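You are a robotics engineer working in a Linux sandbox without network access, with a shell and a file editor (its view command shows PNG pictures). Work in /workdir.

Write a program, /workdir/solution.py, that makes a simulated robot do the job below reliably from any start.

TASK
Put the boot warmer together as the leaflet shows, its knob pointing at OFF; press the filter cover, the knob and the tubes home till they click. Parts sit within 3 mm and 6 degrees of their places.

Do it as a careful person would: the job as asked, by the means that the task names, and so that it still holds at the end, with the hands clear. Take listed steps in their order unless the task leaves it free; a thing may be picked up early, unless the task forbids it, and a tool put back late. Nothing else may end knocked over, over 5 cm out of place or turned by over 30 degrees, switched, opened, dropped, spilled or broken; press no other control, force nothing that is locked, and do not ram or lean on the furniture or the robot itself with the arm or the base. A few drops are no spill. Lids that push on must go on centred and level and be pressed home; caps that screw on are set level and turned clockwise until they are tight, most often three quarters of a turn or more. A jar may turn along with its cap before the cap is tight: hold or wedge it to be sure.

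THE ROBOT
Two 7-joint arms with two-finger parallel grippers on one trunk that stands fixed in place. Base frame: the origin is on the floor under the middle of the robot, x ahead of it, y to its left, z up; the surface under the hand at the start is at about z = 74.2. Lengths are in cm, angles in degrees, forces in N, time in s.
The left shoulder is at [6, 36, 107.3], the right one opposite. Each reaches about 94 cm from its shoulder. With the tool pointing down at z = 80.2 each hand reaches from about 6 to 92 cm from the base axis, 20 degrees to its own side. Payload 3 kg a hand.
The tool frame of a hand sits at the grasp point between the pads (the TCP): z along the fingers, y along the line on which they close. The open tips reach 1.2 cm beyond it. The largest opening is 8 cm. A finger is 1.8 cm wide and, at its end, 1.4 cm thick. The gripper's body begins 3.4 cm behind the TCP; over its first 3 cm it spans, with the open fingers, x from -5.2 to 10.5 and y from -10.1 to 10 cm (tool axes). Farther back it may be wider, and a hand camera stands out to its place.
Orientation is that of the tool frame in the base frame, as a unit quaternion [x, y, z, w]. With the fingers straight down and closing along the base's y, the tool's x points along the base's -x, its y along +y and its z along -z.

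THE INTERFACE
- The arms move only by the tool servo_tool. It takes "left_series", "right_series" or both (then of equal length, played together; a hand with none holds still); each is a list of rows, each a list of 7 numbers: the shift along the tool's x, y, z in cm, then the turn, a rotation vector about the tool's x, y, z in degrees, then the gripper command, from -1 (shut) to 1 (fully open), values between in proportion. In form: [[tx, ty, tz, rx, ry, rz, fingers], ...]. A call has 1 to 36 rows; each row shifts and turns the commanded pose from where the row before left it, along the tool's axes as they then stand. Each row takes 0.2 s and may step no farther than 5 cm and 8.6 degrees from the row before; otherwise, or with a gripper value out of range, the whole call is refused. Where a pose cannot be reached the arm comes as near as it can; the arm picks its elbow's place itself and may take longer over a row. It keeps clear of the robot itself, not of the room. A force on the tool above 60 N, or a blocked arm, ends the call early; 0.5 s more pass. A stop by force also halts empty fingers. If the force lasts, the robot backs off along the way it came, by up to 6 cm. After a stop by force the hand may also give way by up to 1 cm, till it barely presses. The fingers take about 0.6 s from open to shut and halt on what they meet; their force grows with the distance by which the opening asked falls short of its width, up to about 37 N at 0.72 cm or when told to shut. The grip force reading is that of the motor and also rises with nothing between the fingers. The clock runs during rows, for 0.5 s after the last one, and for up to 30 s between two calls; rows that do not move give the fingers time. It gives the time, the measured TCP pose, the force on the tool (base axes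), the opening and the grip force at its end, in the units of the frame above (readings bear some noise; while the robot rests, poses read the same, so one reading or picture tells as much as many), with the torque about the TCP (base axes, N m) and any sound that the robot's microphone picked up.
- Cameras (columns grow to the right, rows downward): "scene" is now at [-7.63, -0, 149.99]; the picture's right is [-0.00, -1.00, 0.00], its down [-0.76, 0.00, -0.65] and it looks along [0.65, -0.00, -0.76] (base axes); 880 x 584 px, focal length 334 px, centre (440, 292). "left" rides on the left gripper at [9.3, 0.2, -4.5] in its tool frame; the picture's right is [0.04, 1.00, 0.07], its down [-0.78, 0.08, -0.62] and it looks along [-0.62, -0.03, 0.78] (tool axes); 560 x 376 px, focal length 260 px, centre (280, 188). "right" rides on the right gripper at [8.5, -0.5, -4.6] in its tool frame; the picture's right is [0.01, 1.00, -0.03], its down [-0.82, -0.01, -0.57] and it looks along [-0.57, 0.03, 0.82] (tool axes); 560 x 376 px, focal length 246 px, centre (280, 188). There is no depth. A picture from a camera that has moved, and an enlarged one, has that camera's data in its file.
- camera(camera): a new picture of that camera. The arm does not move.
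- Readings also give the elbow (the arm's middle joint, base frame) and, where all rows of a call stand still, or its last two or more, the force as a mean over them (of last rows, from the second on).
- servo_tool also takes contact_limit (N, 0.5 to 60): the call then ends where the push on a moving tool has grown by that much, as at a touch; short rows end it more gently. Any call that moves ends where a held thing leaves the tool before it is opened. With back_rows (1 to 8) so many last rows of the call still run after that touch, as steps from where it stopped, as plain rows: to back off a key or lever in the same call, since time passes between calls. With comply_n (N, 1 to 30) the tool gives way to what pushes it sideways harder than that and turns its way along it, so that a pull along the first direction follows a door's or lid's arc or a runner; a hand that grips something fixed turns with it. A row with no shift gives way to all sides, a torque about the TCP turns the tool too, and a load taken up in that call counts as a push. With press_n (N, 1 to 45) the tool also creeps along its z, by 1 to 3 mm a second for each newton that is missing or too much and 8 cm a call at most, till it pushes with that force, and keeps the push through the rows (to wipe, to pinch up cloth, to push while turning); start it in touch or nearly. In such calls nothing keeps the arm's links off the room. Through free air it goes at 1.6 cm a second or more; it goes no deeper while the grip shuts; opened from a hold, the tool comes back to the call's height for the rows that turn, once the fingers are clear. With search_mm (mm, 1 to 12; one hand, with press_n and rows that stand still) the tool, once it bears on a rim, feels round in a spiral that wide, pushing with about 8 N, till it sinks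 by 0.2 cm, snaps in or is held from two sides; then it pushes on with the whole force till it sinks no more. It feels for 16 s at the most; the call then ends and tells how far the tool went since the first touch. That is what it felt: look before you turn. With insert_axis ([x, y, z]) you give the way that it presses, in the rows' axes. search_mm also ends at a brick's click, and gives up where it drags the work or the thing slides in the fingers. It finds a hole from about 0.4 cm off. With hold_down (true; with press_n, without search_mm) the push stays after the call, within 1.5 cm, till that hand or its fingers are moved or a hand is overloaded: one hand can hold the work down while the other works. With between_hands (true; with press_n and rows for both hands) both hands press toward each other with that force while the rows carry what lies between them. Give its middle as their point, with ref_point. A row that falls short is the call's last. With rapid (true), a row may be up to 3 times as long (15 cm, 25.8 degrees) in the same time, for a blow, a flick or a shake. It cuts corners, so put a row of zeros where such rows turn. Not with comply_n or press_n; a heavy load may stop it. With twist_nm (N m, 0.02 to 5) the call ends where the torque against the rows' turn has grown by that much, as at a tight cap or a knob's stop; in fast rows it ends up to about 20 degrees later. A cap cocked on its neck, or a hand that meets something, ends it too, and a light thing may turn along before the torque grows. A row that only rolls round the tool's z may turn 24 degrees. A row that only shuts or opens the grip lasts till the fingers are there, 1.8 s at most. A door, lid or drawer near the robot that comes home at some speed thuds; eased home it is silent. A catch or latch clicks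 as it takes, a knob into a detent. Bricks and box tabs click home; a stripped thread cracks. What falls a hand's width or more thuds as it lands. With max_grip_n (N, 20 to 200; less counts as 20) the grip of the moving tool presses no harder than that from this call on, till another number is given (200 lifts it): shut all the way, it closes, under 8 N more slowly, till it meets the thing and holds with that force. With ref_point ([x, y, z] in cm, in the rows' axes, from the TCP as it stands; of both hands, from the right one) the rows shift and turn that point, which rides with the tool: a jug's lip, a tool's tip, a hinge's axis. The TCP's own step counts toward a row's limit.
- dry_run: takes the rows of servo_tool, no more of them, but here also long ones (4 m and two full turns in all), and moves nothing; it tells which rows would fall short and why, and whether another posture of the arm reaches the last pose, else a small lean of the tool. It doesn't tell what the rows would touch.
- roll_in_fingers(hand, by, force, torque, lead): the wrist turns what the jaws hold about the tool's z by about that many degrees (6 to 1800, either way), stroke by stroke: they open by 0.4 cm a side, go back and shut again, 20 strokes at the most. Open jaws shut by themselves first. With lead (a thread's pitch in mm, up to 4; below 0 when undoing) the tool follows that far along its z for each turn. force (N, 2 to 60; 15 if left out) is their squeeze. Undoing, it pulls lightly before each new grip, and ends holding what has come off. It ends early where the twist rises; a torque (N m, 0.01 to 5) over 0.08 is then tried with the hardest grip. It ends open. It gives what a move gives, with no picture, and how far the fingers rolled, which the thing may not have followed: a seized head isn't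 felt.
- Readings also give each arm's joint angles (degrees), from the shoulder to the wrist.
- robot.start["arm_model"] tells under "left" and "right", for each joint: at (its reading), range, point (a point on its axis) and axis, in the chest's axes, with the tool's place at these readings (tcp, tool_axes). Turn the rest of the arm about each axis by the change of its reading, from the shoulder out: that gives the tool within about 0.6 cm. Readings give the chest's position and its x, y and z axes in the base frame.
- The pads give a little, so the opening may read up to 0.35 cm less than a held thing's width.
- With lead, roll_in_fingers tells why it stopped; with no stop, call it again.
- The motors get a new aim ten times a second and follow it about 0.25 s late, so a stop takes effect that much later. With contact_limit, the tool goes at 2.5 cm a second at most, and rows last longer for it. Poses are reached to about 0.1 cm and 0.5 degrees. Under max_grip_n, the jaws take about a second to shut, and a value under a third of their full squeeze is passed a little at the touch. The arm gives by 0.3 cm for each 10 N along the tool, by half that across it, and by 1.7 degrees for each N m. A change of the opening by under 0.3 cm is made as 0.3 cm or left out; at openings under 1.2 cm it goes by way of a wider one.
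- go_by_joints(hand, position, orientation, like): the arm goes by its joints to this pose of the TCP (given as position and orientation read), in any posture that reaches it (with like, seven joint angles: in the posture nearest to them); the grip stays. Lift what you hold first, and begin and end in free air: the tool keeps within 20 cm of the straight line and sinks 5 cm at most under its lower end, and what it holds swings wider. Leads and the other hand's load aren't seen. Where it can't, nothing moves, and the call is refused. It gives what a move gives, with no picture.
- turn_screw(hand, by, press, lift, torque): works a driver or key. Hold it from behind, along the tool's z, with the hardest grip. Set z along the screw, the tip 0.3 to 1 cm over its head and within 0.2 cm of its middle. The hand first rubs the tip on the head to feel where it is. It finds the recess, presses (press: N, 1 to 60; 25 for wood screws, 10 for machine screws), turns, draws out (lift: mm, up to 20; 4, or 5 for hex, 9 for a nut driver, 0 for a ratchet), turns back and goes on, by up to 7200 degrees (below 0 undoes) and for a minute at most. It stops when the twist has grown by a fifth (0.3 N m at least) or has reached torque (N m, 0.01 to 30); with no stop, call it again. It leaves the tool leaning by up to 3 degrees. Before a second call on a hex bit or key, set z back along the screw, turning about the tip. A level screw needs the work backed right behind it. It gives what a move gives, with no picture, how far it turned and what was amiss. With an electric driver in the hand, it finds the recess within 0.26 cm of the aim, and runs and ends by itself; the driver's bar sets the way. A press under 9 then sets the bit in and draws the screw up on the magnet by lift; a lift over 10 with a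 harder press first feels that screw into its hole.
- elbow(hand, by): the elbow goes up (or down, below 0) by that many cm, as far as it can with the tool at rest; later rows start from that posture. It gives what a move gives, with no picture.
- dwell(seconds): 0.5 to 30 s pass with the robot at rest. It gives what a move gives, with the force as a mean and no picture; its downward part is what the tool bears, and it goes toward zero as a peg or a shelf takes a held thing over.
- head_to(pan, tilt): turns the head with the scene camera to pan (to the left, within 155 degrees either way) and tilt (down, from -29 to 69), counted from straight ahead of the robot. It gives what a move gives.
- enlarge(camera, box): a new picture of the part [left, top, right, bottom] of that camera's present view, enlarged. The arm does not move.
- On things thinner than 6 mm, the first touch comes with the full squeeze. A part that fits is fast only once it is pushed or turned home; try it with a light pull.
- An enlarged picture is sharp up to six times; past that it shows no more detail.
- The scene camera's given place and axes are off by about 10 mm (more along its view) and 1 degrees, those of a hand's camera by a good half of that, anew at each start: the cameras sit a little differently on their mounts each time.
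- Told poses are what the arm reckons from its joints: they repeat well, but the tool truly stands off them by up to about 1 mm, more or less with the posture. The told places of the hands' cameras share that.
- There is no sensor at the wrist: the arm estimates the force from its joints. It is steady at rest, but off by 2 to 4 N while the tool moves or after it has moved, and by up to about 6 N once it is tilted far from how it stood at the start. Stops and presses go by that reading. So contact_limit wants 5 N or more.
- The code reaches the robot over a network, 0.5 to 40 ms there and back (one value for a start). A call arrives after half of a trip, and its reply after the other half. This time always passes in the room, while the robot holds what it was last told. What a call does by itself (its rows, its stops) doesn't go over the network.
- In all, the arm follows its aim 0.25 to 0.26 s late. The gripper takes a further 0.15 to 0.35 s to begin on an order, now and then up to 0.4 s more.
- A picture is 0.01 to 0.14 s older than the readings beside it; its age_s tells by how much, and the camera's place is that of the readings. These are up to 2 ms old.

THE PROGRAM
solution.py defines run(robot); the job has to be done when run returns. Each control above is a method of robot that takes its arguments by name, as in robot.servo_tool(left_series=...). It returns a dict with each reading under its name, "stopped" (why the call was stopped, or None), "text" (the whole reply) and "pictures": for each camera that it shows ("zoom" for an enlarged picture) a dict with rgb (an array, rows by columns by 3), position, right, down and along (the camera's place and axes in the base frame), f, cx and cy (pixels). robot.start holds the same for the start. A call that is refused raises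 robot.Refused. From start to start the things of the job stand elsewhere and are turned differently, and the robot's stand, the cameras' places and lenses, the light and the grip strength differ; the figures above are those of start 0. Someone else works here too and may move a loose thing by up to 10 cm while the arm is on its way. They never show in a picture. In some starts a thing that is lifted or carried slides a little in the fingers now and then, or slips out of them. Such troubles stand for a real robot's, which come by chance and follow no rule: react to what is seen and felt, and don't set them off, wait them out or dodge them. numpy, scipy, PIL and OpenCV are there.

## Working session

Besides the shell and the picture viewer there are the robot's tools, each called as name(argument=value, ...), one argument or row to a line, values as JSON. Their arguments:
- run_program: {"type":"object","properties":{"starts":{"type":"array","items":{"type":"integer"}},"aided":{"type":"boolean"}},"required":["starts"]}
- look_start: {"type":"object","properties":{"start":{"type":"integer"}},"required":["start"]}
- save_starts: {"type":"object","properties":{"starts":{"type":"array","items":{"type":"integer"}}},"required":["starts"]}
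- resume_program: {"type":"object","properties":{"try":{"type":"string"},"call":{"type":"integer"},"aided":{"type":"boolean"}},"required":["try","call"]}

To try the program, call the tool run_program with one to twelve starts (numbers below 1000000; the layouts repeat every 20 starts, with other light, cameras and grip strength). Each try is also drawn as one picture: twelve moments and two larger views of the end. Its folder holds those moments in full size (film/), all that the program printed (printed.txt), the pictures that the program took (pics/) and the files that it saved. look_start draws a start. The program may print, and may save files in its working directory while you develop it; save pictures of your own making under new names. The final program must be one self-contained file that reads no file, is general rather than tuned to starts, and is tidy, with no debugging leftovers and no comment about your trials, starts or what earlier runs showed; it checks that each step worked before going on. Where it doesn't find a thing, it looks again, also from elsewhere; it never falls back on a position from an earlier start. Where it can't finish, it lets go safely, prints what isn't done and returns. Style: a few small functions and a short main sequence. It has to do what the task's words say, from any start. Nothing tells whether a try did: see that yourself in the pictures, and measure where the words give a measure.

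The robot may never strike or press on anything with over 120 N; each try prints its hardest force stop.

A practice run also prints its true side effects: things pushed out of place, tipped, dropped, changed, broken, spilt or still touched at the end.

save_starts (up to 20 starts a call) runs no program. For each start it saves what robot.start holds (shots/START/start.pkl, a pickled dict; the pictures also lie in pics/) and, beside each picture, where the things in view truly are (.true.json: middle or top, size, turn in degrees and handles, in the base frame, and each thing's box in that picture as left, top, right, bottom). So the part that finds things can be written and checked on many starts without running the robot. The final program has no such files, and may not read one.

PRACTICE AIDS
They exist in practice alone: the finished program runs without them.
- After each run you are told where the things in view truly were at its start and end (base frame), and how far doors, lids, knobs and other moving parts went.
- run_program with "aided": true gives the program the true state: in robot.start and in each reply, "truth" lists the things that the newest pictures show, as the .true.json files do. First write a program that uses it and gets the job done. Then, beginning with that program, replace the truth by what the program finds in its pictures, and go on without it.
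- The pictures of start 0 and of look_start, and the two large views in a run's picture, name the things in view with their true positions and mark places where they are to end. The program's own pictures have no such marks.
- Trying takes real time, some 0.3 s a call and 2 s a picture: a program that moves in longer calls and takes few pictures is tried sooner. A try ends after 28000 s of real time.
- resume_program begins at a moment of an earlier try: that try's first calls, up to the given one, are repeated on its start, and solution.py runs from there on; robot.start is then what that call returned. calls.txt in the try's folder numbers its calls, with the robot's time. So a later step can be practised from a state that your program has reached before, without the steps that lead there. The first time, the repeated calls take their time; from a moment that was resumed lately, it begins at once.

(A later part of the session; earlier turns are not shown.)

```bash
cd /workdir && cat src/i_plan.py src/j_survey.py
```

```text
# ---------------------------------------------------------------- planning

HOVER, ALOFT = 6.5, 14
Station = namedtuple("Station", "cost arm tool joints")
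Target = namedtuple("Target", "goals obstacles hover seat")
Transfer = namedtuple("Transfer", "cost part width pick target")


def robot_bodies(arm):
    """What the arm has to keep clear of on the robot: its own foot and the other arm, parked."""
    shoulder, mirror = arm.kinematics.shoulder, [1, -1, 1]
    return [Body(shift(*shoulder - 25 * UP), np.array([13, 13, 25]), True),
            Body(shift(*shoulder * mirror), np.array([15, 15, 45]), True),
            Body(shift(*place_of(arm.parking) * mirror + 15 * UP), np.array([14, 14, 19]), True)]


def clearances(arm, obstacles, joints, on_tool, offsets=(0,)):
    """For each posture and each sphere on the arm: its least gap to anything while it is shifted by these offsets."""
    middles, radii = arm_spheres(arm.kinematics, joints, on_tool)
    return np.min([least_gaps(obstacles + robot_bodies(arm), middles + offset) for offset in offsets], axis=0) - radii


def stations(arm, obstacles, tools, opening, ways=(HOVER * UP,)):
    """For each tool pose: what it costs the arm to work there and along these ways from there, and its posture."""
    _, first, back = np.unique(np.round(tools, 2).reshape(-1, 16) + 0.0, axis=0, return_index=True, return_inverse=True)
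    goals = np.array(tools)[first]
    joints, reached = arm.kinematics.solve(goals)
    for way in ways:
        reached &= arm.kinematics.solve(shift(*way) @ goals, joints)[1]
    offsets = np.vstack([subdivided([0 * way, way], step=2.5) for way in ways])
    gaps = clearances(arm, obstacles, joints, hand_spheres(opening), offsets)
    lean = np.arccos(np.clip(-goals[:, 2, 2], -1, 1))
    cost = (2 * lean + 3 * lean ** 2 + 0.3 * np.sum(np.maximum(1.5 - gaps, 0) ** 2, axis=1)
            + arm.kinematics.strain(joints) + np.where(reached & (gaps.min(axis=1) > 0.1), 0, np.inf))
    return [Station(cost[k], arm, tool, joints[k]) for tool, k in zip(tools, back.ravel())]


def workable(options):
    return sorted((option for option in options if option.cost < np.inf), key=lambda option: option.cost)


def cheapest(options):
    return next(iter(workable(options)), None)


def heading_of(part):
    """The yaw of a lying part's axis, or of an upright part's length."""
    return yaw_of(part.pose if part.upright else part.pose @ turn(y=90))


def grasps(part, cramped):
    """The tool poses that can take the part, under the width that it has between the fingers.
    Those for a cramped place grip higher up and lean in more ways."""
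    kind, axes = part.kind, part.pose[:3, :3]
    height = kind.half_extent(axes[2])
    tips = max(0.35 - height, height - 3.7) if part.upright else max(height - 4, -1.1)
    tips += cramped * {"felt": 0.2, "cover": 0.8}.get(kind.name, 0.5)
    yaws = range(0, 360, 15 if kind.round and part.upright else 90)
    rolls = (-14, -7, 0, 7, 14) if cramped and kind.name == "tube" and not part.upright else (0,)
    found = {}
    for yaw, pitch, roll in itertools.product(yaws, np.arange(-30, 46, 7.5 if cramped else 15), rolls):
        upward = turn(z=heading_of(part) + yaw) @ turn(x=roll)
        length, width = (2 * kind.half_extent(axis @ axes) for axis in upward[:3, :2].T)
        level = tips + (np.abs(turn(y=pitch)[2, :3]) @ [0.9, 0, 1.2] if part.upright else 1.2)
        ends = [0] if part.upright or length < 6.4 else [np.sign(pitch)] if abs(pitch) > 15 else [-1, 0, 1]
        if width < OPEN - 1:
            found.setdefault(round(width, 1), []).extend(
                shift(*place_of(part.pose)) @ upward @ shift(end * (length / 2 - 2.2), 0, level) @ pointing_down(0, pitch)
                for end in ends)
    return found


def picks(bench, part, tiers=(False, True)):
    """The part's widths, each with stations from which one arm can take it across that width."""
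    for cramped, arm in itertools.product(tiers, bench.arms):
        for width, tools in grasps(part, cramped).items():
            if found := workable(stations(arm, bench.obstacles(part), tools, min(width + SLACK, OPEN))):
                yield width, found


def seat_target(bench, seat):
    goals = raised(bench.seat_pose(seat), bench.slide(seat)) @ bench.kinds[seat.name].symmetries()
    beneath = [part for part in bench.fitted if part.seat.spot == seat.spot]
    return Target(goals, bench.obstacles(*beneath), bench.depth(seat) + 4.5, seat)


def table_target(bench, part):
    return Target(part.pose @ part.kind.symmetries(), bench.obstacles(), HOVER, None)


def placings(arm, holds, width, target):
    """For each way to hold a part, the best station that brings it to the target, or None."""
    tools = target.goals @ inverse(np.array(holds))[:, None]
    owners, columns = np.nonzero(tools[..., 2, 2] < 0.1)
    if not len(owners):
        return [None] * len(holds)
    found = stations(arm, target.obstacles, tools[owners, columns], width + RELEASE, (target.hover * UP,))
    return [cheapest(found[k] for k in np.flatnonzero(owners == owner)) for owner in range(len(holds))]


def transfer(bench, part, targets):
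    """The best way to bring the part to one of the targets, or None."""
    options = []
    for cramped in (False, True):
        for (width, found), target in itertools.product(picks(bench, part, [cramped]), targets):
            ends = placings(found[0].arm, [inverse(pick.tool) @ part.pose for pick in found], width, target)
            options += [Transfer(pick.cost + end.cost + 5 * cramped, part, width, pick, target)
                        for pick, end in zip(found, ends) if end]
        if options and cheapest(options).cost < 12:
            break
    return cheapest(options)


def route(arm, obstacles, joints):
    """The postures along the lowest way to these joint angles that keeps clear of the obstacles."""
    on_tool = hand_spheres(arm.width)
    if arm.load:
        on_tool = np.vstack([on_tool, np.insert(apply(arm.hold, arm.load.kind.inner_points), 3, 0.5, axis=1)])
    lifted = []
    for end in (arm.joints, joints):
        pose = arm.kinematics.forward(end)[0]
        back = unit((arm.kinematics.shoulder - place_of(pose)) * [1, 1, 0])
        lifts = [shift(*up * UP + inward * back) @ pose for up, inward in ((6, 0), (13, 0), (22, 0), (14, 9), (28, 14))]
        lifted.append([end, *arm.kinematics.solve(lifts, end)[0]])
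    options = []
    for i, j in sorted(itertools.product(range(6), repeat=2), key=sum):
        path = subdivided([arm.joints, lifted[0][i], lifted[1][j], joints], [2, 2, 1.5, 1.5, 1, 1, 1], 6)
        gaps = clearances(arm, obstacles, path, on_tool).min(axis=1)
        gone = np.cumsum(np.r_[0, norm(np.diff(path, axis=0))])
        wanted = np.minimum(np.minimum(gaps[0] + 0.05 * gone, gaps[-1] + 0.05 * (gone[-1] - gone)) - 0.3, 3)
        options.append(((gaps - wanted).min(), path))
        if options[-1][0] > 0:
            break
    return best_of(options)[1]


def travel(station, obstacles, height=0):
    """Bring the arm to the station, or to this height above it, in a posture in which it can work there."""
    arm, goal = station.arm, raised(station.tool, height)
    (joints, joints_aloft), _ = arm.kinematics.solve([goal, raised(goal, ALOFT)], station.joints)
    path = route(arm, obstacles, joints)
    if arm.follow([*arm.kinematics.forward(path[1:-1])[0], goal]):
        raise Trouble(f"the {arm.hand} arm was stopped on its way")
    working, reached = arm.kinematics.solve([station.tool], arm.joints)
    if not (arm.is_at(goal, 3) and reached[0] and clearances(arm, obstacles, working, np.zeros((0, 4))).min() > -1):
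        arm.follow([raised(arm.pose, ALOFT)])
        arm.go_by_joints(joints_aloft)
    arm.move(goal)


def park(arm, obstacles):
    """Take the arm up and aside, out of the scene camera's view."""
    if not arm.is_at(arm.parking, 1):
        travel(Station(0, arm, arm.parking, arm.kinematics.solve([arm.parking])[0][0]), obstacles)


def go_to(bench, station, height=0, opening=None, obstacles=None):
    """Park the other arm, set the fingers and travel to the station."""
    obstacles = obstacles or bench.obstacles()
    for arm in bench.arms:
        if arm is not station.arm:
            park(arm, obstacles)
    if opening:
        station.arm.opening = min(opening, OPEN)
    travel(station, obstacles, height)


def viewpoints(arm, obstacles, point, ranges, asides=(0,)):
    """The stations from which the arm's camera has the point at these ranges, so far aside in its picture."""
    tools = []
    for yaw, pitch, away, aside in itertools.product(range(0, 360, 30), (-25, 0, 35), ranges, asides):
        sight = apply(arm.camera.mount, away * unit(np.array([aside, -0.1, 1])))
        tools.append(shift(*point) @ pointing_down(yaw, pitch) @ shift(*-sight))
    return workable(stations(arm, obstacles, tools, OPEN, ways=(-2 * UP,)))


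# ---------------------------------------------------------------- looking round

WORK_RADIUS, TALLEST_PART, FINGERTIPS = 45, 17, 1.2


def ball(centre, radius):
    return centre + radius * unit(np.array(list(itertools.product((-1, 0, 1), repeat=3))))


def slab(point, height):
    """A body that covers the whole table up to this height above the point."""
    return Body(shift(*point), np.array([200, 200, height]), False)


def work_area(centre):
    return square(centre + [0, 5, 0], WORK_RADIUS, 5) * [0.7, 1, 1] + centre * [0.3, 0, 0]


def see_leaflets(bench, view):
    """Note the leaflets as boards that lean back from their foot lines."""
    bench.leaflets = []
    view = view.past(thing.corners for thing in [bench.base] + bench.parts)
    while len(bench.leaflets) < 3 and (ends := foot_line(view, bench.centre)) is not None:
        x, y, _ = ends[1] - ends[0]
        foot = shift(*ends.mean(axis=0)) @ turn(z=np.degrees(np.arctan2(-x, y)))
        half = np.array([12, max(np.hypot(x, y) / 2 + 1, 20), 15.5])
        bench.leaflets.append(Body(foot @ turn(y=18) @ shift(half[0], 0, half[2]), half, False))
        view = view.past([bench.leaflets[-1].grown(2).corners])


def see_clutter(bench, view):
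    view = view.past(thing.corners for thing in [bench.base] + bench.parts + bench.leaflets)
    bench.clutter = [Body(shift(*middle), np.array([radius, radius, 2 + radius]), True)
                     for middle, radius in clutter_discs(view, bench.centre)]


def finds(bench, kind, rests, view, centre, radius):
    """Such parts, resting like this, at the places that nothing else takes up, with their scores."""
    taken = bench.bodies() + [leaflet.grown([0, 20, 0]) for leaflet in bench.leaflets]
    for pose in likeliest(kind, guesses(kind, rests, view, centre, radius, taken), 12):
        clear_view = bench.unhidden(view, pose)
        score, pose = settled(kind, pose, clear_view)
        refuted = sum(other.kind is kind and distance(other.pose, pose) < 1 for other in bench.refuted)
        yield score * min(1, share_shown(kind, pose, clear_view) / 0.7) * 0.8 ** refuted, Thing(kind, pose)


def add_parts(bench, view, centre, radius):
    """Search the view for the parts that are not accounted for: the easiest to see and the usual rests first."""
    for rests, name in itertools.product((RESTS, ODD_RESTS), ("cover", "cup", "nozzle", "knob", "tube", "felt")):
        found = finds(bench, bench.kinds[name], rests[name], view, centre, radius) if bench.missing(name) else []
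        for score, part in sorted(found, key=lambda entry: -entry[0]):
            has_room = np.percentile(least_gaps(bench.bodies(), apply(part.pose, part.kind.inner_points)), 20) > 0
            if score > ENOUGH[name] and has_room and bench.missing(name):
                bench.parts.append(part)


def still_there(bench, part, view):
    view = bench.unhidden(view, part.pose, part)
    return (share_shown(part.kind, part.pose, view) < 0.6
            or support(part.kind, refined(part.kind, part.pose, view, reaches=(0.4, 0.3, 0.2)), view) > SURE)


def track_base(bench, view):
    """Follow the base, in case it has been moved."""
    score, motion = bench.base_motion(view)
    if score < 0.75:
        rough = followed([bench.base] + bench.fitted, view, 13, range(-40, 41, 5))
        score, motion = best_of([(score, motion), bench.base_motion(view, rough)])
    if score < SURE:
        raise Trouble("the base is not to be seen")
    if norm(apply(motion, bench.base.corners) - bench.base.corners).max() > 0.15:
        bench.move_base(motion)
        bench.move_base(bench.base_motion(bench.scene.look(bench.base.corners))[1])


def look_round(bench):
    """Clear the scene camera's view and bring what is known of the table up to date."""
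    for arm in bench.arms:
        park(arm, bench.obstacles())
    view = bench.scene.look(work_area(bench.centre))
    track_base(bench, view)
    bench.parts = [part for part in bench.parts if part.seat or still_there(bench, part, view)]
    if not bench.fitted:
        see_leaflets(bench, view)
    add_parts(bench, view, bench.centre, WORK_RADIUS)
    if not bench.fitted:
        see_leaflets(bench, view)
    see_clutter(bench, view)


def look_from_above(bench, *names):
    """Search with the hands' cameras, on the base and round it, for such parts as the scene camera does not show."""
    for offset in ((0, 0, DECK * bench.base.kind.scale), (8, 16, 0), (8, -16, 0), (-15, 22, 0), (-15, -22, 0), (5, 40, 0)):
        point, obstacles = bench.centre + offset, bench.obstacles() + [slab(bench.centre, TALLEST_PART)]
        if not any(map(bench.missing, names)):
            break
        station = cheapest(option._replace(cost=option.cost + 30 * (option.tool @ arm.camera.mount)[2, 2])
                           for arm in bench.arms if not arm.load for option in viewpoints(arm, obstacles, point, (34, 45)))
        if station:
            go_to(bench, station, obstacles=obstacles)
            view = station.arm.camera.look(ball(point, 22))
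            for level in {point[2], bench.centre[2]}:
                add_parts(bench, view, np.r_[point[:2], level], 12 if level > bench.centre[2] else 22)


def base_views(bench, arm, count=5):
    """Pictures of the base that the arm's camera takes from stations as unlike each other as can be."""
    middle, outline = place_of(bench.base.pose), bench.base.body.grown([3, 3, 0]).corners
    obstacles = [slab(bench.centre, TALLEST_PART), *[leaflet.grown(4) for leaflet in bench.leaflets]]
    options = viewpoints(arm, obstacles, middle, (27, 38, 52), (-0.55, 0, 0.55))
    options = options[:max(20, len(options) * 2 // 3)]
    traits = np.array([np.r_[option.tool[:3, 0], option.tool[:3, 2], apply(inverse(option.tool), middle) / 25] for option in options])
    chosen = [0]
    while len(chosen) < count:
        chosen.append(norm(traits[:, None] - traits[chosen]).min(axis=1).argmax())
    pictures = []
    for station in sorted((options[k] for k in chosen), key=lambda option: option.joints[6]):
        if attempt(go_to, bench, station, obstacles=obstacles):
            pictures.append(arm.camera.picture(outline))
    if len(pictures) < 3:
        raise Trouble(f"the {arm.hand} camera got too few views of the base")
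    park(arm, obstacles)
    table = square(bench.centre, 20, 1)
    arm.camera.table_tone = np.median([View(picture).past([outline]).tone_at(table) for picture in pictures], axis=0)
    return [View(picture, table_tone=arm.camera.table_tone) for picture in pictures]


def calibrate(bench, views, deck_height=None):
    """Settle the base's pose, the kit's size and the cameras' corrections."""
    base = bench.base
    middle_height = deck_height and deck_height - DECK * base.kind.scale + base.kind.middle[2]
    score, pose, scale, corrections = calibration(base.kind, base.pose, views, middle_height)
    if score < LIKELY:
        raise Trouble("the pictures of the base do not agree")
    bench.set_base(pose, scale)
    for camera in [bench.scene] + [arm.camera for arm in bench.arms]:
        camera.correction = corrections[camera.name]


def touched_deck_height(bench):
    """The height of the base's top by a light touch, or None if no hand gets there."""
    spot = raised(bench.on_base((0, 1), DECK), FINGERTIPS + 0.5)
    tools = [spot @ pointing_down(yaw) for yaw in range(0, 360, 15)]
    station = cheapest(option for arm in bench.arms for option in stations(arm, bench.obstacles(), tools, 1.3))
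    if not station:
        return None
    arm = station.arm
    go_to(bench, station, HOVER, opening=1.3)
    arm.move(raised(station.tool, 0.7))
    touched = arm.feel(raised(station.tool, -1.7), step=0.15)
    height = arm.pose[2, 3] - FINGERTIPS
    arm.move(raised(station.tool, HOVER))
    park(arm, bench.obstacles())
    return height if touched and abs(height + FINGERTIPS + 0.5 - spot[2, 3]) < 0.8 else None


def get_bearings(bench):
    """Find the base, calibrate the cameras on it, and find the parts."""
    centre = np.array([60, 0, ROUGH_TABLE_HEIGHT])
    for arm in bench.arms:
        park(arm, [slab(centre, TALLEST_PART)])
    picture = bench.scene.picture(work_area(centre))
    bench.scene.table_tone = View(picture).tone_at(square(centre + [5, 15, 0], 20, 1))
    view = View(picture, table_tone=bench.scene.table_tone)
    score, pose, scale = find_base(view, centre, WORK_RADIUS, USUAL_SCALE * np.array([0.93, 1, 1.07]))
    if score < LIKELY:
        raise Trouble("the base is not to be seen")
    bench.set_base(pose, scale)
    see_leaflets(bench, view)
    views = [(arm.hand, view) for arm in bench.arms for view in base_views(bench, arm)]
    views.append(("scene", View(bench.scene.picture(bench.base.corners), table_tone=bench.scene.table_tone)))
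    calibrate(bench, views)
    look_round(bench)
    calibrate(bench, views, touched_deck_height(bench))
    look_round(bench)
    look_from_above(bench, *bench.kinds)
    look_round(bench)
    bench.note_footing()
```

```bash
cd /workdir && cat src/k_act.py src/l_way.py src/m_main.py
```

```text
# ---------------------------------------------------------------- handling parts

SLID, SWUNG = (0.2, 0.2, 0.1, 0.1, 0.2, 0.2), (0.5, 0.2, 0.5, 0.5, 3, 0.5)
IN_PLACE = (0.5, 0.5, 0.03, 0.1, 0.1, 2)


def look_closely(bench, arm, part):
    """Measure the part from right above it, and tell the shift from where it was thought to be."""
    kind, before = part.kind, part.pose
    view = bench.unhidden(arm.camera.look(part.body.grown(2.5).corners), before, part)
    spot = np.r_[place_of(before)[:2], part.corners[:, 2].min()]
    spread = ON_TABLE if bench.is_on_table(part) else ADRIFT
    others = likeliest(kind, guesses(kind, RESTS[kind.name] + ODD_RESTS[kind.name], view, spot, 4), 4)
    found = [settled(kind, pose, view, spread) for pose in [before] + others]
    score, pose = best_of((score - 0.1 * (abs(tilt_of(pose) - tilt_of(before)) > 45), pose) for score, pose in found)
    if found[0][0] > score - 0.03:
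        score, pose = found[0]
    if score < LIKELY:
        bench.parts.remove(part)
        bench.refuted.append(part)
        raise Trouble(f"the {kind.name} is not where it was seen")
    part.pose = pose
    if norm(part.corners - apply(before, kind.corners)).max() > 1.2:
        raise Trouble(f"the {kind.name} lies otherwise than it was seen")
    return pose @ inverse(before)


def pick(bench, plan):
    arm, part = plan.pick.arm, plan.part
    go_to(bench, plan.pick, HOVER, opening=plan.width + SLACK)
    tool = look_closely(bench, arm, part) @ plan.pick.tool
    arm.move(raised(tool, HOVER - 1))
    if arm.feel(tool, step=0.5, force=8) and not arm.is_at(tool, 0.3):
        arm.move(raised(tool, HOVER))
        raise Trouble(f"the hand met something over the {part.kind.name}")
    arm.grip(plan.width - 0.25 if part.kind.name == "felt" else 0, max_grip_n=200 if part.kind.name in CLICKING else 20)
    if abs(arm.width - plan.width) < 0.8:
        arm.load, arm.hold = part, inverse(arm.pose) @ part.pose
        bench.parts.remove(part)
    else:
        arm.grip(max(plan.width + SLACK, arm.width + RELEASE))
    arm.move(raised(tool, HOVER))
    if not arm.load:
        raise Trouble(f"the fingers missed the {part.kind.name}")


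def measure_hold(arm, view):
    """Find how the part sits in the fingers; it may have slid or swung."""
    kind, view = arm.load.kind, view.at(inverse(arm.pose) @ view.pose)
    slips = [shift(x, 0, z) for x in (-0.8, 0, 0.8) for z in (-0.6, 0, 0.8)] + [turn(y=angle) for angle in (-20, -10, 10, 20)]
    found = [settled(kind, slip @ arm.hold, view, SWUNG) for slip in slips]
    found = [(score - 0.04 - 0.02 * distance(hold, arm.hold), hold) for score, hold in found]
    score, hold = best_of(found + [settled(kind, arm.hold, view, SLID)])
    if score < LIKELY:
        raise Trouble(f"the {kind.name} cannot be made out in the fingers")
    arm.hold = hold


def seat_in_view(bench, seat, view):
    """The seat's pose as this view shows it, or as it is known if the view does not show what carries it."""
    carrier = bench.carrier(seat)
    if share_shown(carrier.kind, carrier.pose, view) < 0.1:
        return bench.seat_pose(seat)
    found = []
    for rough in (np.eye(4), followed([carrier], view, 1.5)):
        if carrier is bench.base:
            found.append(bench.base_motion(view, rough, IN_PLACE))
        else:
            score, pose = settled(carrier.kind, rough @ carrier.pose, view, IN_PLACE)
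            found.append((score, pose @ inverse(carrier.pose)))
    score, motion = best_of(found)
    if score < 0.45:
        raise Trouble("the base is not where it was seen")
    return motion @ bench.seat_pose(seat)


def nearest_alike(kind, goal, pose):
    """Of the poses in which the part sits as in the goal, the one that is turned least from this pose."""
    return min(goal @ kind.symmetries(), key=lambda alike: norm(turn_between(pose, alike)))


def aim(bench, arm, seat, target):
    """From over the seat, measure the part and the seat in one picture. The tool's pose for letting go."""
    kind = arm.load.kind
    for _ in range(3):
        held = Thing(kind, arm.pose @ arm.hold)
        view = arm.camera.look(np.vstack([held.body.grown(1).corners, ball(place_of(bench.on_base(seat.spot, seat.rim)), 4)]))
        measure_hold(arm, view)
        held.pose = arm.pose @ arm.hold
        goal = raised(seat_in_view(bench, seat, view.past([held.corners])), bench.slide(seat))
        tool = nearest_alike(kind, goal, held.pose) @ inverse(arm.hold)
        if arm.is_at(raised(tool, target.hover), 0.7):
            break
        arm.move(raised(tool, target.hover))
    return tool


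def lower_into(bench, arm, seat, tool):
    """Feel the part down into its seat, searching round if it comes to stand on the rim."""
    depth = bench.depth(seat)
    arm.move(raised(tool, depth + 1.3))
    touched = arm.feel(raised(tool, -0.1), step=0.25)
    if touched and arm.pose[2, 3] - tool[2, 3] > depth - 0.35 and seat.name != "felt":
        arm.press(10, search_mm=4)
        if arm.pose[2, 3] - tool[2, 3] > depth - 0.2:
            raise Trouble(f"the {seat.name} does not go in")
    if seat.name in CLICKING:
        arm.press(20, comply_n=7)


def press_home(bench, arm, seat):
    """Press on the part's top with the fingertips, harder and harder, till it clicks."""
    clicks, opening = bench.link.clicks, CLICKING[seat.name]
    top = raised(bench.seat_pose(seat), bench.kinds[seat.name].middle[2] + FINGERTIPS)
    tools = [top @ pointing_down(yaw, pitch) for yaw in range(0, 360, 15) for pitch in (-20, 0, 20)]
    station = cheapest(stations(arm, bench.obstacles(), tools, opening))
    if not station:
        return
    standing = Thing(bench.kinds[seat.name], raised(bench.seat_pose(seat), 0.5))
    go_to(bench, station, 3.5, opening, bench.obstacles() + [standing.body])
    if arm.feel(raised(station.tool, -0.5)):
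        for force in (30, 45):
            if bench.link.clicks == clicks:
                arm.press(force, comply_n=7)
        if bench.link.clicks == clicks:
            arm.move(raised(station.tool, 1.5))
            arm.feel(raised(station.tool, -2.5), step=0.12, force=50)
    arm.move(raised(station.tool, HOVER))


def inspect(bench, arm, part, seat, clicked):
    """Look whether the part sits in its seat, and note it as fitted or as loose."""
    kind, placed = part.kind, Thing(part.kind, bench.seat_pose(seat))
    arm.grip(OPEN)
    view = arm.camera.look(placed.body.grown(3).corners)
    goal = seat_in_view(bench, seat, view.past([placed.corners] * (seat.name != "cup")))
    view = view.past([bench.carrier(seat).corners] * (seat.name == "cup"))
    score, part.pose = best_of(settled(kind, raised(goal, height), view, ADRIFT) for height in (0, 0.7))
    miss = place_of(part.pose) - place_of(goal)
    skew = norm(turn_between(goal, part.pose)[:3 if len(kind.symmetries()) < 5 else 2])
    sits = score > LIKELY and norm(miss[:2]) < 0.3 and abs(miss[2]) < 0.4 and skew < 5
    if sits or clicked:
        part.seat, part.pose = seat, placed.pose
    if part.seat or score > LIKELY:
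        bench.parts.append(part)
    if not part.seat:
        raise Trouble(f"the {seat.name} does not sit right")
    if not sits:
        bench.doubts.append(f"the {seat.name} clicked, but does not look as if it sat right")
    if seat.name in CLICKING and not clicked:
        bench.doubts.append(f"the {seat.name} sits in its place, but was not heard to click")


def carry(bench, arm, target):
    """Bring the held part over the target."""
    station = placings(arm, [arm.hold], arm.width, target)[0]
    if not station:
        raise Trouble(f"the {arm.load.kind.name} cannot be brought to its place as it is held")
    go_to(bench, station, target.hover)
    return station


def fit(bench, arm, seat):
    """Put the held part into this seat."""
    part, target, clicks = arm.load, seat_target(bench, seat), bench.link.clicks
    carry(bench, arm, target)
    tool = aim(bench, arm, seat, target)
    try:
        lower_into(bench, arm, seat, tool)
    except Trouble:
        if arm.load:
            arm.move(raised(tool, target.hover))
            raise
    if arm.load:
        arm.let_go()
    arm.move(raised(arm.pose, target.hover))
    if seat.name in CLICKING and bench.link.clicks == clicks:
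        press_home(bench, arm, seat)
    inspect(bench, arm, part, seat, seat.name in CLICKING and bench.link.clicks > clicks)


def set_down(bench, arm, target):
    part, tool = arm.load, carry(bench, arm, target).tool
    arm.feel(raised(tool, -0.3), step=0.4)
    part.pose = arm.pose @ arm.hold
    part.pose = part.kind.resting(part.pose, np.r_[place_of(part.pose)[:2], bench.centre[2]])
    arm.let_go()
    bench.parts.append(part)
    arm.move(raised(tool, target.hover))


def push(bench, plan):
    arm = plan.start.arm
    go_to(bench, plan.start, HOVER, plan.opening)
    blocked = arm.feel(plan.start.tool, step=0.5, force=8) or arm.feel(shift(*plan.way) @ plan.start.tool, force=10)
    arm.move(raised(arm.pose, HOVER))
    bench.parts.remove(plan.part)
    if blocked:
        raise Trouble(f"the hand met something as it pushed the {plan.part.kind.name}")


# ---------------------------------------------------------------- making way

NEAR = 25
Push = namedtuple("Push", "cost part opening start way")


def fitting(bench, parts, seats):
    """The best transfer of one of these parts to one of these seats, or None."""
    targets = [seat_target(bench, seat) for seat in seats]
    return cheapest(plan for part in parts if (plan := transfer(bench, part, targets)))


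def fits_in_its_turn(bench, part):
    """Whether the part can be brought to its seat from where it lies, once the parts before it are fitted."""
    seats = [seat for seat in bench.open_seats() if seat.name == part.kind.name]
    earlier = set(SEATS[:SEATS.index(seats[-1]) + 1])
    if len(seats) > 1 and part.upright:
        return any(picks(bench.supposing(filled=earlier), part))
    return all(fitting(bench.supposing(filled=earlier - {seat}), [part], [seat]) for seat in seats)


def free_spots(bench, part, count=8):
    """The most open places of the table."""
    spots = np.array([spot for spot in square(bench.centre, WORK_RADIUS, 2) if bench.has_footing(spot)])
    room = least_gaps(bench.clutter + bench.bodies(part), spots + UP) - 0.05 * norm(spots - bench.centre)
    for _ in range(count):
        if room.max() > 2:
            yield spots[room.argmax()]
            room[norm(spots - spots[room.argmax()]) < 8] = 0


def resting_places(bench, part):
    """The part as it could be set down elsewhere."""
    kind = part.kind
    for spot, (rest, period) in itertools.product(free_spots(bench, part), RESTS[kind.name]):
        for yaw in range(0, 360 if kind.name == "knob" else max(period, 1), 45):
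            moved = Thing(kind, kind.resting(turn(z=yaw) @ rest, spot))
            if least_gaps(bench.clutter + bench.bodies(part), moved.corners).min() > 1.5:
                yield moved


def removal(bench, part, wanted):
    """A transfer of the part to a spot from which it can be fitted, out of the wanted part's way, or None."""
    for moved in resting_places(bench, part) if any(picks(bench, part)) else []:
        out_of_the_way = part is wanted or distance(moved.pose, wanted.pose) > NEAR
        plan = out_of_the_way and transfer(bench, part, [table_target(bench.supposing(part), moved)])
        if plan and fits_in_its_turn(bench.supposing(part, moved), moved):
            return plan
    return None


def pushes(bench, part):
    """The ways to push a part along or across its length with the fingertips."""
    heading, others = heading_of(part), bench.clutter + bench.bodies(part)
    along, across, _ = axes = turn(z=heading)[:3, :3].T
    half_length, half_width, half_height = (part.kind.half_extent(axis @ part.pose[:3, :3]) for axis in axes)
    opening = float(np.clip(half_length - 1.5, 1.3, OPEN))
    reaches = (along, half_length + opening / 2 + 2.8, [0]), (across, half_width + 1.4, [-opening / 2, 0, opening / 2])
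    for sign, (axis, reach, offsets) in itertools.product((1, -1), reaches):
        tools = [shift(*place_of(part.pose) - sign * axis * reach + offset * along + level * UP) @ pointing_down(heading + yaw, pitch)
                 for offset in offsets for level in (0.8, half_height + 0.2) for yaw in (90, 270) for pitch in range(-24, 25, 6)]
        starts = [workable(stations(arm, bench.obstacles(), tools, opening)) for arm in bench.arms]
        for way in sign * axis * np.array([[3], [4.5], [7], [11], [16], [21]]):
            swept = part.corners[::5] + subdivided([0 * way, way], step=2)[1:, None]
            if least_gaps(others, swept).min() < 0.3 or not bench.has_footing(place_of(part.pose) + way):
                break
            starts = [workable(stations(found[0].arm, bench.obstacles(part), [start.tool for start in found], opening,
                                        (way, way + HOVER * UP))) for found in starts if found]
            if start := cheapest(itertools.chain(*starts)):
                yield Push(start.cost + norm(way) / 3, part, opening, start, way)


def after_push(bench, plan):
    """The bench and the part as they would be after this push."""
    moved = Thing(plan.part.kind, shift(*plan.way - 0.6 * unit(plan.way)) @ plan.part.pose)
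    return bench.supposing(plan.part, moved), moved


def freeing_push(bench, part):
    """The first of one or two pushes after which the part can be taken, or None."""
    firsts = workable(pushes(bench, part)) if np.ptp(part.corners[:, 2]) < 5 else []
    singles = ((plan, after_push(bench, plan)) for plan in firsts)
    pairs = ((plan, after_push(state[0], then)) for plan in firsts for state in [after_push(bench, plan)]
             for then in pushes(*state) if abs(unit(then.way) @ unit(plan.way)) < 0.5)
    return next((plan for plan, state in itertools.chain(singles, pairs) if any(picks(*state))), None)


def remedies(bench, wanted):
    """Plans, or None for each that cannot be made, that bring this part nearer to being taken: the best first."""
    near = sorted((part for part in bench.loose() if 0 < distance(part.pose, wanted.pose) < NEAR),
                  key=lambda part: distance(part.pose, wanted.pose))
    yield removal(bench, wanted, wanted)
    yield from (removal(bench, part, wanted) for part in near if any(picks(bench.supposing(part), wanted)))
    yield freeing_push(bench, wanted)
    yield from (removal(bench, part, wanted) for part in near)


def make_way(bench, parts):
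    """Move one thing so that one of these parts can be brought to its seat."""
    plan = next((plan for part in parts for plan in remedies(bench, part) if plan), None)
    if not plan:
        raise Trouble(f"no way was found to take the {parts[0].kind.name}")
    if isinstance(plan, Push):
        push(bench, plan)
    else:
        pick(bench, plan)
        set_down(bench, plan.pick.arm, plan.target)


# ---------------------------------------------------------------- the job

ATTEMPTS = 8


def next_move(bench, foresee):
    """Fit the next part of the leaflet, or do one thing that this needs first."""
    name = bench.open_seats()[0].name
    seats = [seat for seat in bench.open_seats() if seat.name == name]
    if not bench.loose(name):
        return look_from_above(bench, name)
    if foresee and name == "tube" and len(seats) == 2:
        if shut_in := [part for part in bench.loose() if not fits_in_its_turn(bench, part)]:
            return make_way(bench, shut_in)
    plan = fitting(bench, bench.loose(name), seats)
    if not plan:
        return make_way(bench, bench.loose(name))
    pick(bench, plan)
    return fit(bench, plan.pick.arm, plan.target.seat)


def empty_hands(bench):
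    """Set down whatever a hand still holds: where it lay, or else on a free spot of the table."""
    for arm in bench.arms:
        if part := arm.load:
            places = [part] * bench.is_on_table(part) + list(resting_places(bench, part))
            targets = (table_target(bench, place) for place in places)
            if target := next((target for target in targets if placings(arm, [arm.hold], arm.width, target)[0]), None):
                set_down(bench, arm, target)


def fit_next(bench):
    """Tell whether one more part could be fitted."""
    fitted = len(bench.fitted)
    for round_ in range(ATTEMPTS):
        attempt(next_move, bench, round_ < ATTEMPTS - 4)
        attempt(empty_hands, bench)
        attempt(look_round, bench)
        if len(bench.fitted) > fitted:
            return True
    return False


def run(robot):
    bench = Bench(robot)
    if not any(attempt(get_bearings, bench) for _ in range(3)):
        print("Not done: the base could not be located, so nothing was fitted.")
        return
    while bench.open_seats() and fit_next(bench):
        pass
    faults = bench.doubts + [f"a {seat.name} is not fitted" for seat in bench.open_seats()]
    print(f"Not done: {'; '.join(faults)}." if faults else "The boot warmer is put together.")
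```

```bash
cd /workdir && cat dev/debug.py dev/ed.py dev/lg.py dev/sim.py dev/e8.py dev/t5.py dev/t6.py dev/par.sh build.sh
```

```text
# ================= practice logging (not part of the final program)
import pickle as _pk, time as _time, traceback as _tb
np.set_printoptions(precision=2, suppress=True, linewidth=200)
_N = {'boot warmer base': 'base', 'felt filter': 'felt', 'filter cover': 'cover', 'timer knob': 'knob', 'air tube': 'tube', 'drip cup': 'cup', 'nozzle': 'nozzle'}
_S = dict(n=0, truth=[], pic=None, log=[], bench=None, depth=0, calls=[])
import builtins as _b
def print(*a):
    with open('my.txt', 'a') as f: _b.print(f"[{_S['n']}]", *a, file=f)
    if str(a[0]).startswith(('Not done', 'The boot', 'Trace', 'real')): _b.print(*a)
_p = print
_call = Link.call
def _logged(self, control, **kw):
    _S['n'] += 1
    r = _call(self, control, **kw)
    if r.get('pictures'):
        _S['pic'] = list(r['pictures'].values())[0]; _S['truth'] = r.get('truth', [])
    hand = kw.get('hand') or ('left' if 'left_series' in kw else 'right')
    opts = {k: v for k, v in kw.items() if k in ('contact_limit', 'press_n', 'search_mm')}
    heard = re.findall('heard:.*', r['text'])
    odd = [l[:110] for l in r['text'].split('\n') if not re.match(r'(time_s|left_|right_|chest|head pan|heard|stops so far|stopped|\w+ joints allow)', l) and control in ('servo_tool', 'go_by_joints') and l.strip()]
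    line = f"{control} {hand[0]} {opts} {(r.get('stopped') or '').split(';')[0][-60:]} {heard} pos {r.get(hand + '_position')} F {r.get(hand + '_ft_force')} w {r.get(hand + '_grip_width')}"
    _S['calls'].append(f"[{_S['n']}] t={r.get('time_s')} " + (line + ' | '.join(odd) if 'camera' not in kw else control + ' ' + kw['camera']))
    if (r.get('stopped') and 'as was asked' not in r['stopped']) or heard or control == 'go_by_joints' or 'search_mm' in opts: _p('!', line)
    return r
Link.call = _logged
def _true(name, pose):
    c = [t for t in _S['truth'] if _N.get(t['name']) == name and 'centre' in t]
    return min(c, key=lambda t: norm(np.array(t['centre']) - place_of(pose))) if c else None
def _err(name, pose):
    t = _true(name, pose)
    if not t: return ''
    per = {'felt': 180, 'cover': 180, 'knob': 360, 'base': 360}.get(name)
    return f"err {place_of(pose) - t['centre']} tilt {tilt_of(pose):.1f}/{t['tilt']}" + (f" yaw {wrap(yaw_of(pose) - t['yaw'], per):.1f}" if per else '')
def _snap(tag, camera, things, **more):
    b = _S['bench']
    pic = dict(_S['pic']); pic['rgb'] = cv2.imencode('.png', pic['rgb'])[1]
    _S['log'].append(dict(n=_S['n'], tag=tag, pic=pic, cam=camera.name, cor=camera.correction, tone=camera.table_tone, truth=_S['truth'], things=things, scale=b.base.kind.scale,
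                          base=b.base.pose, parts=[(p.kind.name, p.pose, p.seat and SEATS.index(p.seat)) for p in b.parts], leaflets=[tuple(x) for x in b.leaflets], clutter=[tuple(x) for x in b.clutter],
                          tool=camera.arm and camera.arm.pose, width=camera.arm and camera.arm.width, **more))
def _wrap(name, before=None, after=None):
    f = globals()[name]
    def g(*a, **k):
        memo = before(*a, **k) if before else None
        _S['scores'] = []; r = None
        try:
            r = f(*a, **k); return r
        finally:
            if after:
                try: after(r, memo, *a, **k)
                except Exception: _tb.print_exc()
    globals()[name] = g
_settled = settled
def settled(*a, **k):
    r = _settled(*a, **k); _S.setdefault('scores', []).append(r[0]); return r
_sc = lambda: f"s{max(_S['scores'], default=0):.2f}"
def _a(r, m, b, views, h=None): _S['bench'] = b; _p('calibrate', h, f'scale {b.base.kind.scale:.3f}', place_of(b.base.pose), _err('base', b.base.pose), [(round(sum(t['size'][:2]) / 32, 3), t['foot_top_z']) for t in _S['truth'] if _N.get(t['name']) == 'base'], f'table {b.centre[2]:.2f}')
_wrap('calibrate', after=_a)
def _a(r, m, b):
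    bad = [f"{p.kind.name} {_err(p.kind.name, p.pose)}" for p in b.parts + [b.base] if (t := _true(p.kind.name, p.pose)) and norm(place_of(p.pose) - t['centre']) > (.28 if p.seat or p is b.base else .7)]
    miss = [n for n in b.kinds if b.missing(n)]
    if bad or miss or not b.fitted: _p('look_round missing', miss, 'bad', bad, 'clutter', len(b.clutter))
    _snap('round', b.scene, [(p.kind.name, p.pose) for p in b.parts + [b.base]])
_wrap('look_round', after=_a)
def _a(r, m, b, view, c, rad):
    if rad < WORK_RADIUS:
        _p('above', [n for n in b.kinds if b.missing(n)]); _snap('above', min(b.arms, key=lambda a: distance(a.pose, view.pose)).camera, [(p.kind.name, p.pose) for p in b.parts], centre=c, radius=rad)
_wrap('add_parts', after=_a)
_wrap('pick', lambda b, plan: _p('PICK', plan.part.kind.name, plan.pick.arm.hand, f'cost {plan.cost:.1f} lean {180 - tilt_of(plan.pick.tool):.0f}', place_of(plan.part.pose), 'to seat' if plan.target.seat else 'AWAY'))
_wrap('push', lambda b, plan: _p('PUSH', plan.part.kind.name, plan.way))
def _a(r, m, b, arm, part): _p(' close', _sc(), 'moved', place_of(part.pose) - place_of(m), _err(part.kind.name, part.pose)); _snap('close', arm.camera, [(part.kind.name, part.pose)], before=m)
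_wrap('look_closely', lambda b, arm, part: part.pose, _a)
def _a(r, m, arm, view):
    _p(' hold', _sc(), f'w {arm.width}', 'slid', place_of(arm.hold) - place_of(m), m[:3, :3] @ turn_between(m, arm.hold), _err(arm.load.kind.name, arm.pose @ arm.hold)); _snap('hold', arm.camera, [(arm.load.kind.name, arm.pose @ arm.hold)], before=m)
_wrap('measure_hold', lambda arm, view: arm.hold, _a)
def _a(r, m, b, seat, view):
    _p(' seat', _sc(), r is not None and (place_of(r) - place_of(b.seat_pose(seat)), turn_between(b.seat_pose(seat), r)))
_wrap('seat_in_view', after=_a)
_wrap('lower_into', after=lambda r, m, b, arm, seat, tool: _p(' lowered', place_of(arm.pose) - place_of(tool)))
def _a(r, m, b, arm, part, seat, clicked):
    _p(' inspect', _sc(), 'clicked' * clicked, bool(part.seat), _err(part.kind.name, part.pose)); _snap('inspect', arm.camera, [(part.kind.name, part.pose)], seat=SEATS.index(seat))
_wrap('inspect', after=_a)
_run = run
def run(robot):
    t0 = _time.time()
    try: _run(robot)
    except Exception: print(_tb.format_exc())
    finally:
        _pk.dump(_S['log'], open('log.pkl', 'wb')); open('mycalls.txt', 'w').write('\n'.join(_S['calls'])); print(f'real {_time.time() - t0:.0f} s, cpu {_time.process_time():.0f}')
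import re,glob,textwrap
def sub(old,new):
    hits=[p for p in glob.glob('/workdir/src/*.py') if old in open(p).read()]
    assert len(hits)==1 and open(hits[0]).read().count(old)==1,(hits,old[:60])
    s=open(hits[0]).read(); open(hits[0],'w').write(s.replace(old,new))
def redef(new,name=None):
    """replace a top-level function/class, or a method if the text is indented"""
    new=new.strip('\n'); ind=re.match(' *',new).group() if new else ''
    name=name or re.search(r'(?:def|class) (\w+)',new).group(1)
    pat=r'^%s(?:def|class) %s\b.*?(?=^\n%s|\Z)'%(ind,name,'(?:    [@d]|\n)' if ind else '\n')
    hits=[(p,m) for p in glob.glob('/workdir/src/*.py') for m in re.finditer(pat,open(p).read(),re.S|re.M)]
    assert len(hits)==1,(name,len(hits))
    p,m=hits[0]; s=open(p).read()
    open(p,'w').write(s[:m.start()]+new+'\n'+s[m.end():] if new else s[:m.start()]+s[m.end()+2:])
from sim import *
np.set_printoptions(precision=2,suppress=True,linewidth=200)
def log(run):
    d=glob.glob(f'/workdir/runs/{run}')[0] if 'start' in run else glob.glob(f'/workdir/runs/{run}_*')[0]
    L=pickle.load(open(d+'/log.pkl','rb'))
    for e in L: e['run']=os.path.basename(d)
    return L
def pic_of(e): return dict(e['pic'],rgb=cv2.imdecode(e['pic']['rgb'],1))
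def view_of(e):
    v=View(pic_of(e),e['cor'],e['tone'])
    return v.past(apply(e['tool'],hand_bodies(e['width']))) if e['cam']!='scene' else v
_B={}
def bench_at(e):
    if 'b' not in _B: _B['b']=Bench(Fake(0))
    b=copy.copy(_B['b']); b.set_base(e['base'],e['scale']); b.parts=[Thing(b.kinds[n],p,None if s is None else SEATS[s]) for n,p,s in e['parts']]
    b.leaflets=[Body(*x) for x in e['leaflets']]; b.clutter=[Body(*x) for x in e['clutter']]; return b
def drawn(e,things=None,r=7):
    im=draw(pic_of(e),[(Kind(n,e['scale']),p,view_of(e)) for n,p in (e['things'] if things is None else things)],r=r)
    im=cv2.resize(im,(560,376),interpolation=cv2.INTER_AREA) if e['cam']!='scene' else im
    cv2.putText(im,f"{e['run']} {e['n']} {e['tag']}",(5,18),0,.55,(0,255,0),2); return im
if __name__=='__main__':
    ims=[]
    for a in sys.argv[1:]:
        run,ns=a.split(':'); L=log(run); ims+=[drawn(e) for n in ns.split(',') for e in L if str(e['n'])==n]
    sheet(ims,3 if ims[0].shape[1]<600 else 2,'/tmp/v.png')
from data import *
class Fake:
    class Refused(Exception): pass
    def __init__(s,n): s.start=pickle.load(open(f'/workdir/shots/{n}/start.pkl','rb'))
    def camera(s,camera): return dict(text='',pictures=s.start['pictures'])
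def bench_of(s):
    L,P,scale,z,T=load(s); p,sc,cor,ts=pickle.load(open(f'/tmp/cal{s}.pkl','rb'))
    b=Bench(Fake(s)); b.set_base(p,sc)
    pic=[e for e in L if e['name']=='wide'][0]['pic']
    return b,pic,View(pic,cor['scene'],ts),[(n,q@shift(*Kind(n,scale).middle)) for n,q in P if n!='base']
def show(b,pic,v):
    im=draw(pic,[(t.kind,t.pose,v) for t in b.parts],r=6)
    for w in b.leaflets: cv2.polylines(im,[v.project(w.corners[[0,1,3,2]]).astype(np.int32)],True,(255,0,0),2)
    for c in b.clutter:
        t=np.linspace(0,6.3,20); cv2.polylines(im,[v.project(apply(c.pose,np.c_[np.cos(t),np.sin(t),0*t]*c.half[0])).astype(np.int32)],True,(0,255,255),1)
    return im
FIX=pickle.load(open('/workdir/dev/tubefix.pkl','rb'))
def true_bench(s):
    """bench with true parts, and seen leaflets and clutter"""
    b,pic,v,tr=bench_of(s)
    L,P,scale,z,T=load(s)
    b.set_base([p for n,p in P if n=='base'][0]@shift(z=3.2*scale),scale)
    _,lf,cl=pickle.load(open(f'/tmp/w{s}.pkl','rb'))
    b.leaflets=[Body(*x) for x in lf]; b.clutter=[Body(*x) for x in cl]
    for n,q in tr:
        key=(s,round(q[0,3],1),round(q[1,3],1))
        b.parts.append(Thing(b.kinds[n],FIX[key] if n=='tube' and key in FIX else q))
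    b.clutter=[c for c in b.clutter if least_gaps([p.body for p in b.parts],place_of(c.pose)[None])[0]>1]; b.note_footing()
    return b
def top(b,extra=()):
    k=5; im=np.full((70*k,120*k,3),255,np.uint8)
    px=lambda p:(np.c_[(65-p[:,1]),(105-p[:,0])]*k).astype(np.int32)
    for x in range(40,105,10): cv2.line(im,(0,(105-x)*k),(120*k,(105-x)*k),(220,220,220)); cv2.putText(im,str(x),(0,(105-x)*k),0,.35,(0,0,0))
    for y in range(-50,65,10): cv2.line(im,((65-y)*k,0),((65-y)*k,70*k),(220,220,220)); cv2.putText(im,str(y),((65-y)*k,70*k-3),0,.35,(0,0,0))
    for c in b.clutter: cv2.circle(im,tuple(map(int,px(place_of(c.pose)[None])[0])),int(c.half[0]*k),(0,180,180))
    for w in b.leaflets: cv2.polylines(im,[px(w.corners[[0,1,3,2]])],True,(255,0,0))
    for t in [b.base]+b.parts:
        cv2.polylines(im,[cv2.convexHull(px(t.corners))],True,(0,0,0)); cv2.putText(im,t.kind.name[:2],tuple(map(int,px(place_of(t.pose)[None])[0]-[7,-3])),0,.4,(0,0,200))
    for s in SEATS[1:5]: cv2.polylines(im,[cv2.convexHull(px(apply(b.seat_pose(s),b.kinds[s.name].corners)))],True,(0,150,0))
    return im
def why(b,part):
    obs=b.obstacles(part); names=['table']+['clutter']*len(b.clutter)+['base','sock','sock']+['leaf']*len(b.leaflets)+[p.kind.name for p in b.parts if p is not part]
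    rows=[]
    for width,tools in [*grasps(part,0).items(),*grasps(part,1).items()]:
        for arm in b.arms:
            j,ok=arm.kinematics.solve(tools); m,r=arm_spheres(arm.kinematics,j,hand_spheres(width+SLACK))
            g=np.array([np.min([o.gaps(m+h*UP) for h in (0,2,4,6.5)],0)-r for o in obs])
            for k,t in enumerate(tools):
                o,sp=np.unravel_index(g[:,k].argmin(),g[:,k].shape)
                seats=[s for s in b.open_seats() if s.name==part.kind.name]
                pl=[placings(arm,[inverse(t)@part.pose],width,seat_target(b,s))[0] for s in seats] if ok[k] and g[:,k].min()>-1.5 else []
                rows.append((g[:,k].min(),ok[k],f"{arm.hand[0]} w{width} yaw{wrap(yaw_of(t)+180):.0f} p{np.degrees(np.arcsin(t[2,0])):.0f} gap{g[:,k].min():.1f} {names[o]} sph{sp} place{[p and round(p.cost) for p in pl]}",any(pl)))
    print(part.kind.name,place_of(part.pose),'reach',sum(r[1] for r in rows),'/',len(rows))
    for r in sorted([r for r in rows if r[3]],key=lambda r:-r[0])[:3]: print('   +',r[2])
    for r in sorted([r for r in rows if r[1] and not r[3]],key=lambda r:-r[0])[:2]: print('   -',r[2])


def run(robot):
    import pickle
    np.set_printoptions(precision=1, suppress=True, linewidth=200)
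    b = Bench(robot); L, R = b.arms; pics = []; f = open('my.txt', 'w')
    obs = [slab(np.array([60, 0, 74]), 17)]
    def go(arm, goal): travel(Station(0, arm, goal, arm.kinematics.solve([goal])[0][0]), obs)
    park(L, obs); park(R, obs)
    T = b.link.call('camera', camera='scene')['truth']; t = [t for t in T if t['name'] == 'felt filter'][0]
    S = sum([t for t in T if 'base' in t['name']][0]['size'][:2]) / 32; z = t['foot_top_z'][0]; W = 3.14 * S
    print(t, S, W, file=f)
    arm = L if t['centre'][1] > 0 else R
    def look():
        pic = arm.camera.picture(ball(place_of(arm.pose), 3.5)); return pic, [u for u in b.link.readings['truth'] if u['name'] == 'felt filter'][0]
    arm.opening = W + 1.6; first = True
    for sq, h in itertools.product((9, 0.2, 0.1, 0.0), (1.4, 1.8, 2.2)):
        g = shift(*t['centre'][:2], z + h) @ pointing_down(wrap(t['yaw'], 180))
        if first: go(arm, raised(g, 8)); first = False
        arm.move(raised(g, 2.5)); arm.feel(g); arm.grip(max(W - sq, 0), max_grip_n=20); w0 = arm.width
        st = arm.follow([raised(g, 3)]); pic, u = look(); w1 = arm.width; rel = (u['centre'] - place_of(arm.pose) + [0, 0, h - .775 * S]) @ turn(z=t['yaw'])[:3, :3]; gf = b.link.readings[arm.hand + '_gripper_force']
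        arm.feel(raised(g, 0.4)); arm.grip(W + 0.7); arm.move(raised(g, 2.5)); arm.grip(W + 1.6); _, t2 = look()
        print(sq, h, 'w', w0, w1, gf, 'rel', rel, u['tilt'], (st or '')[-60:], 'after', np.subtract(t2['centre'], t['centre']) @ turn(z=t['yaw'])[:3, :3], t2['yaw'] - t['yaw'], t2['tilt'], file=f, flush=True)
        pics.append(pic['rgb']); t = t2
    pickle.dump(pics, open('log.pkl', 'wb'))
from sim import *
for s in map(int,sys.argv[1:]):
    b,pic,v,tr=bench_of(s); t0=time.time()
    see_leaflets(b,v); t1=time.time(); add_parts(b,v,b.centre,WORK_RADIUS); t2=time.time(); see_leaflets(b,v); see_clutter(b,v)
    ok=lambda p,n,t: n==p.kind.name and distance(p.pose,t)<1.2 and abs(p.pose[2,2]-t[2,2])<.1
    print(s,'miss',[n for n,t in tr if not any(ok(p,n,t) for p in b.parts)],'false',[p.kind.name for p in b.parts if not any(ok(p,n,t) for n,t in tr)],' '.join(f"{p.kind.name[:2]}{support(p.kind,p.pose,b.unhidden(v,p.pose,p))*100:.0f}" for p in b.parts),len(b.clutter),round(t1-t0),round(t2-t1),flush=True)
    cv2.imwrite(f'/tmp/s{s}.png',show(b,pic,v)); pickle.dump(([(p.kind.name,p.pose) for p in b.parts],[tuple(x) for x in b.leaflets],[tuple(x) for x in b.clutter]),open(f'/tmp/w{s}.pkl','wb'))
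from sim import *
import data
np.set_printoptions(precision=1,suppress=True,linewidth=200)
out=[]
def fpick(bench,plan):
    arm=plan.pick.arm; arm.load,arm.hold=plan.part,inverse(plan.pick.tool)@plan.part.pose; bench.parts.remove(plan.part); arm._w=plan.width
    out.append(f"{plan.part.kind.name[:2]}{arm.hand[0].upper()}{plan.cost:.0f}/{180-tilt_of(plan.pick.tool):.0f}")
def ffit(bench,arm,seat):
    p=arm.load; arm.load=None; p.seat=seat; p.pose=bench.seat_pose(seat); bench.parts.append(p)
def fset(bench,arm,target):
    st=placings(arm,[arm.hold],arm._w,target)[0]; p=arm.load; old=p.pose; p.pose=st.tool@arm.hold; arm.load=None; bench.parts.append(p); out[-1]+=f"(moved {place_of(old)[:2]}->{place_of(p.pose)[:2]} t{tilt_of(p.pose):.0f})"
def fpush(bench,plan):
    plan.part.pose=after_push(bench,plan)[1].pose; out.append(f"PUSH{plan.start.arm.hand[0]}{plan.way[:2]}c{plan.cost:.0f}")
data.pick,data.fit,data.set_down,data.push=fpick,ffit,fset,fpush
for s in map(int,sys.argv[1:]):
    b=true_bench(s); t0=time.time(); out.clear(); worst=0
    try:
        for k in range(25):
            if not b.open_seats(): break
            t1=time.time(); next_move(b,True); worst=max(worst,time.time()-t1)
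    except Trouble as e: out.append('FAIL '+str(e))
    print(s,' '.join(out),f'[{time.time()-t0:.0f}s max {worst:.0f}]',flush=True)
#!/bin/bash
# run a script on all 20 layouts on two processors
export OMP_NUM_THREADS=1 OPENBLAS_NUM_THREADS=1
cd /workdir/dev; python3 $1 0 1 2 3 4 5 6 7 8 9 > /tmp/o1.txt 2>&1 & 
cd /workdir/dev; python3 $1 10 11 12 13 14 15 16 17 18 19 > /tmp/o2.txt 2>&1; wait; cat /tmp/o1.txt /tmp/o2.txt
#!/bin/bash
cd /workdir; cat src/*.py $@ > solution.py; python3 -m pyflakes solution.py 2>/dev/null | head; python3 -c "import ast;ast.parse(open('solution.py').read())"; wc -l solution.py
```

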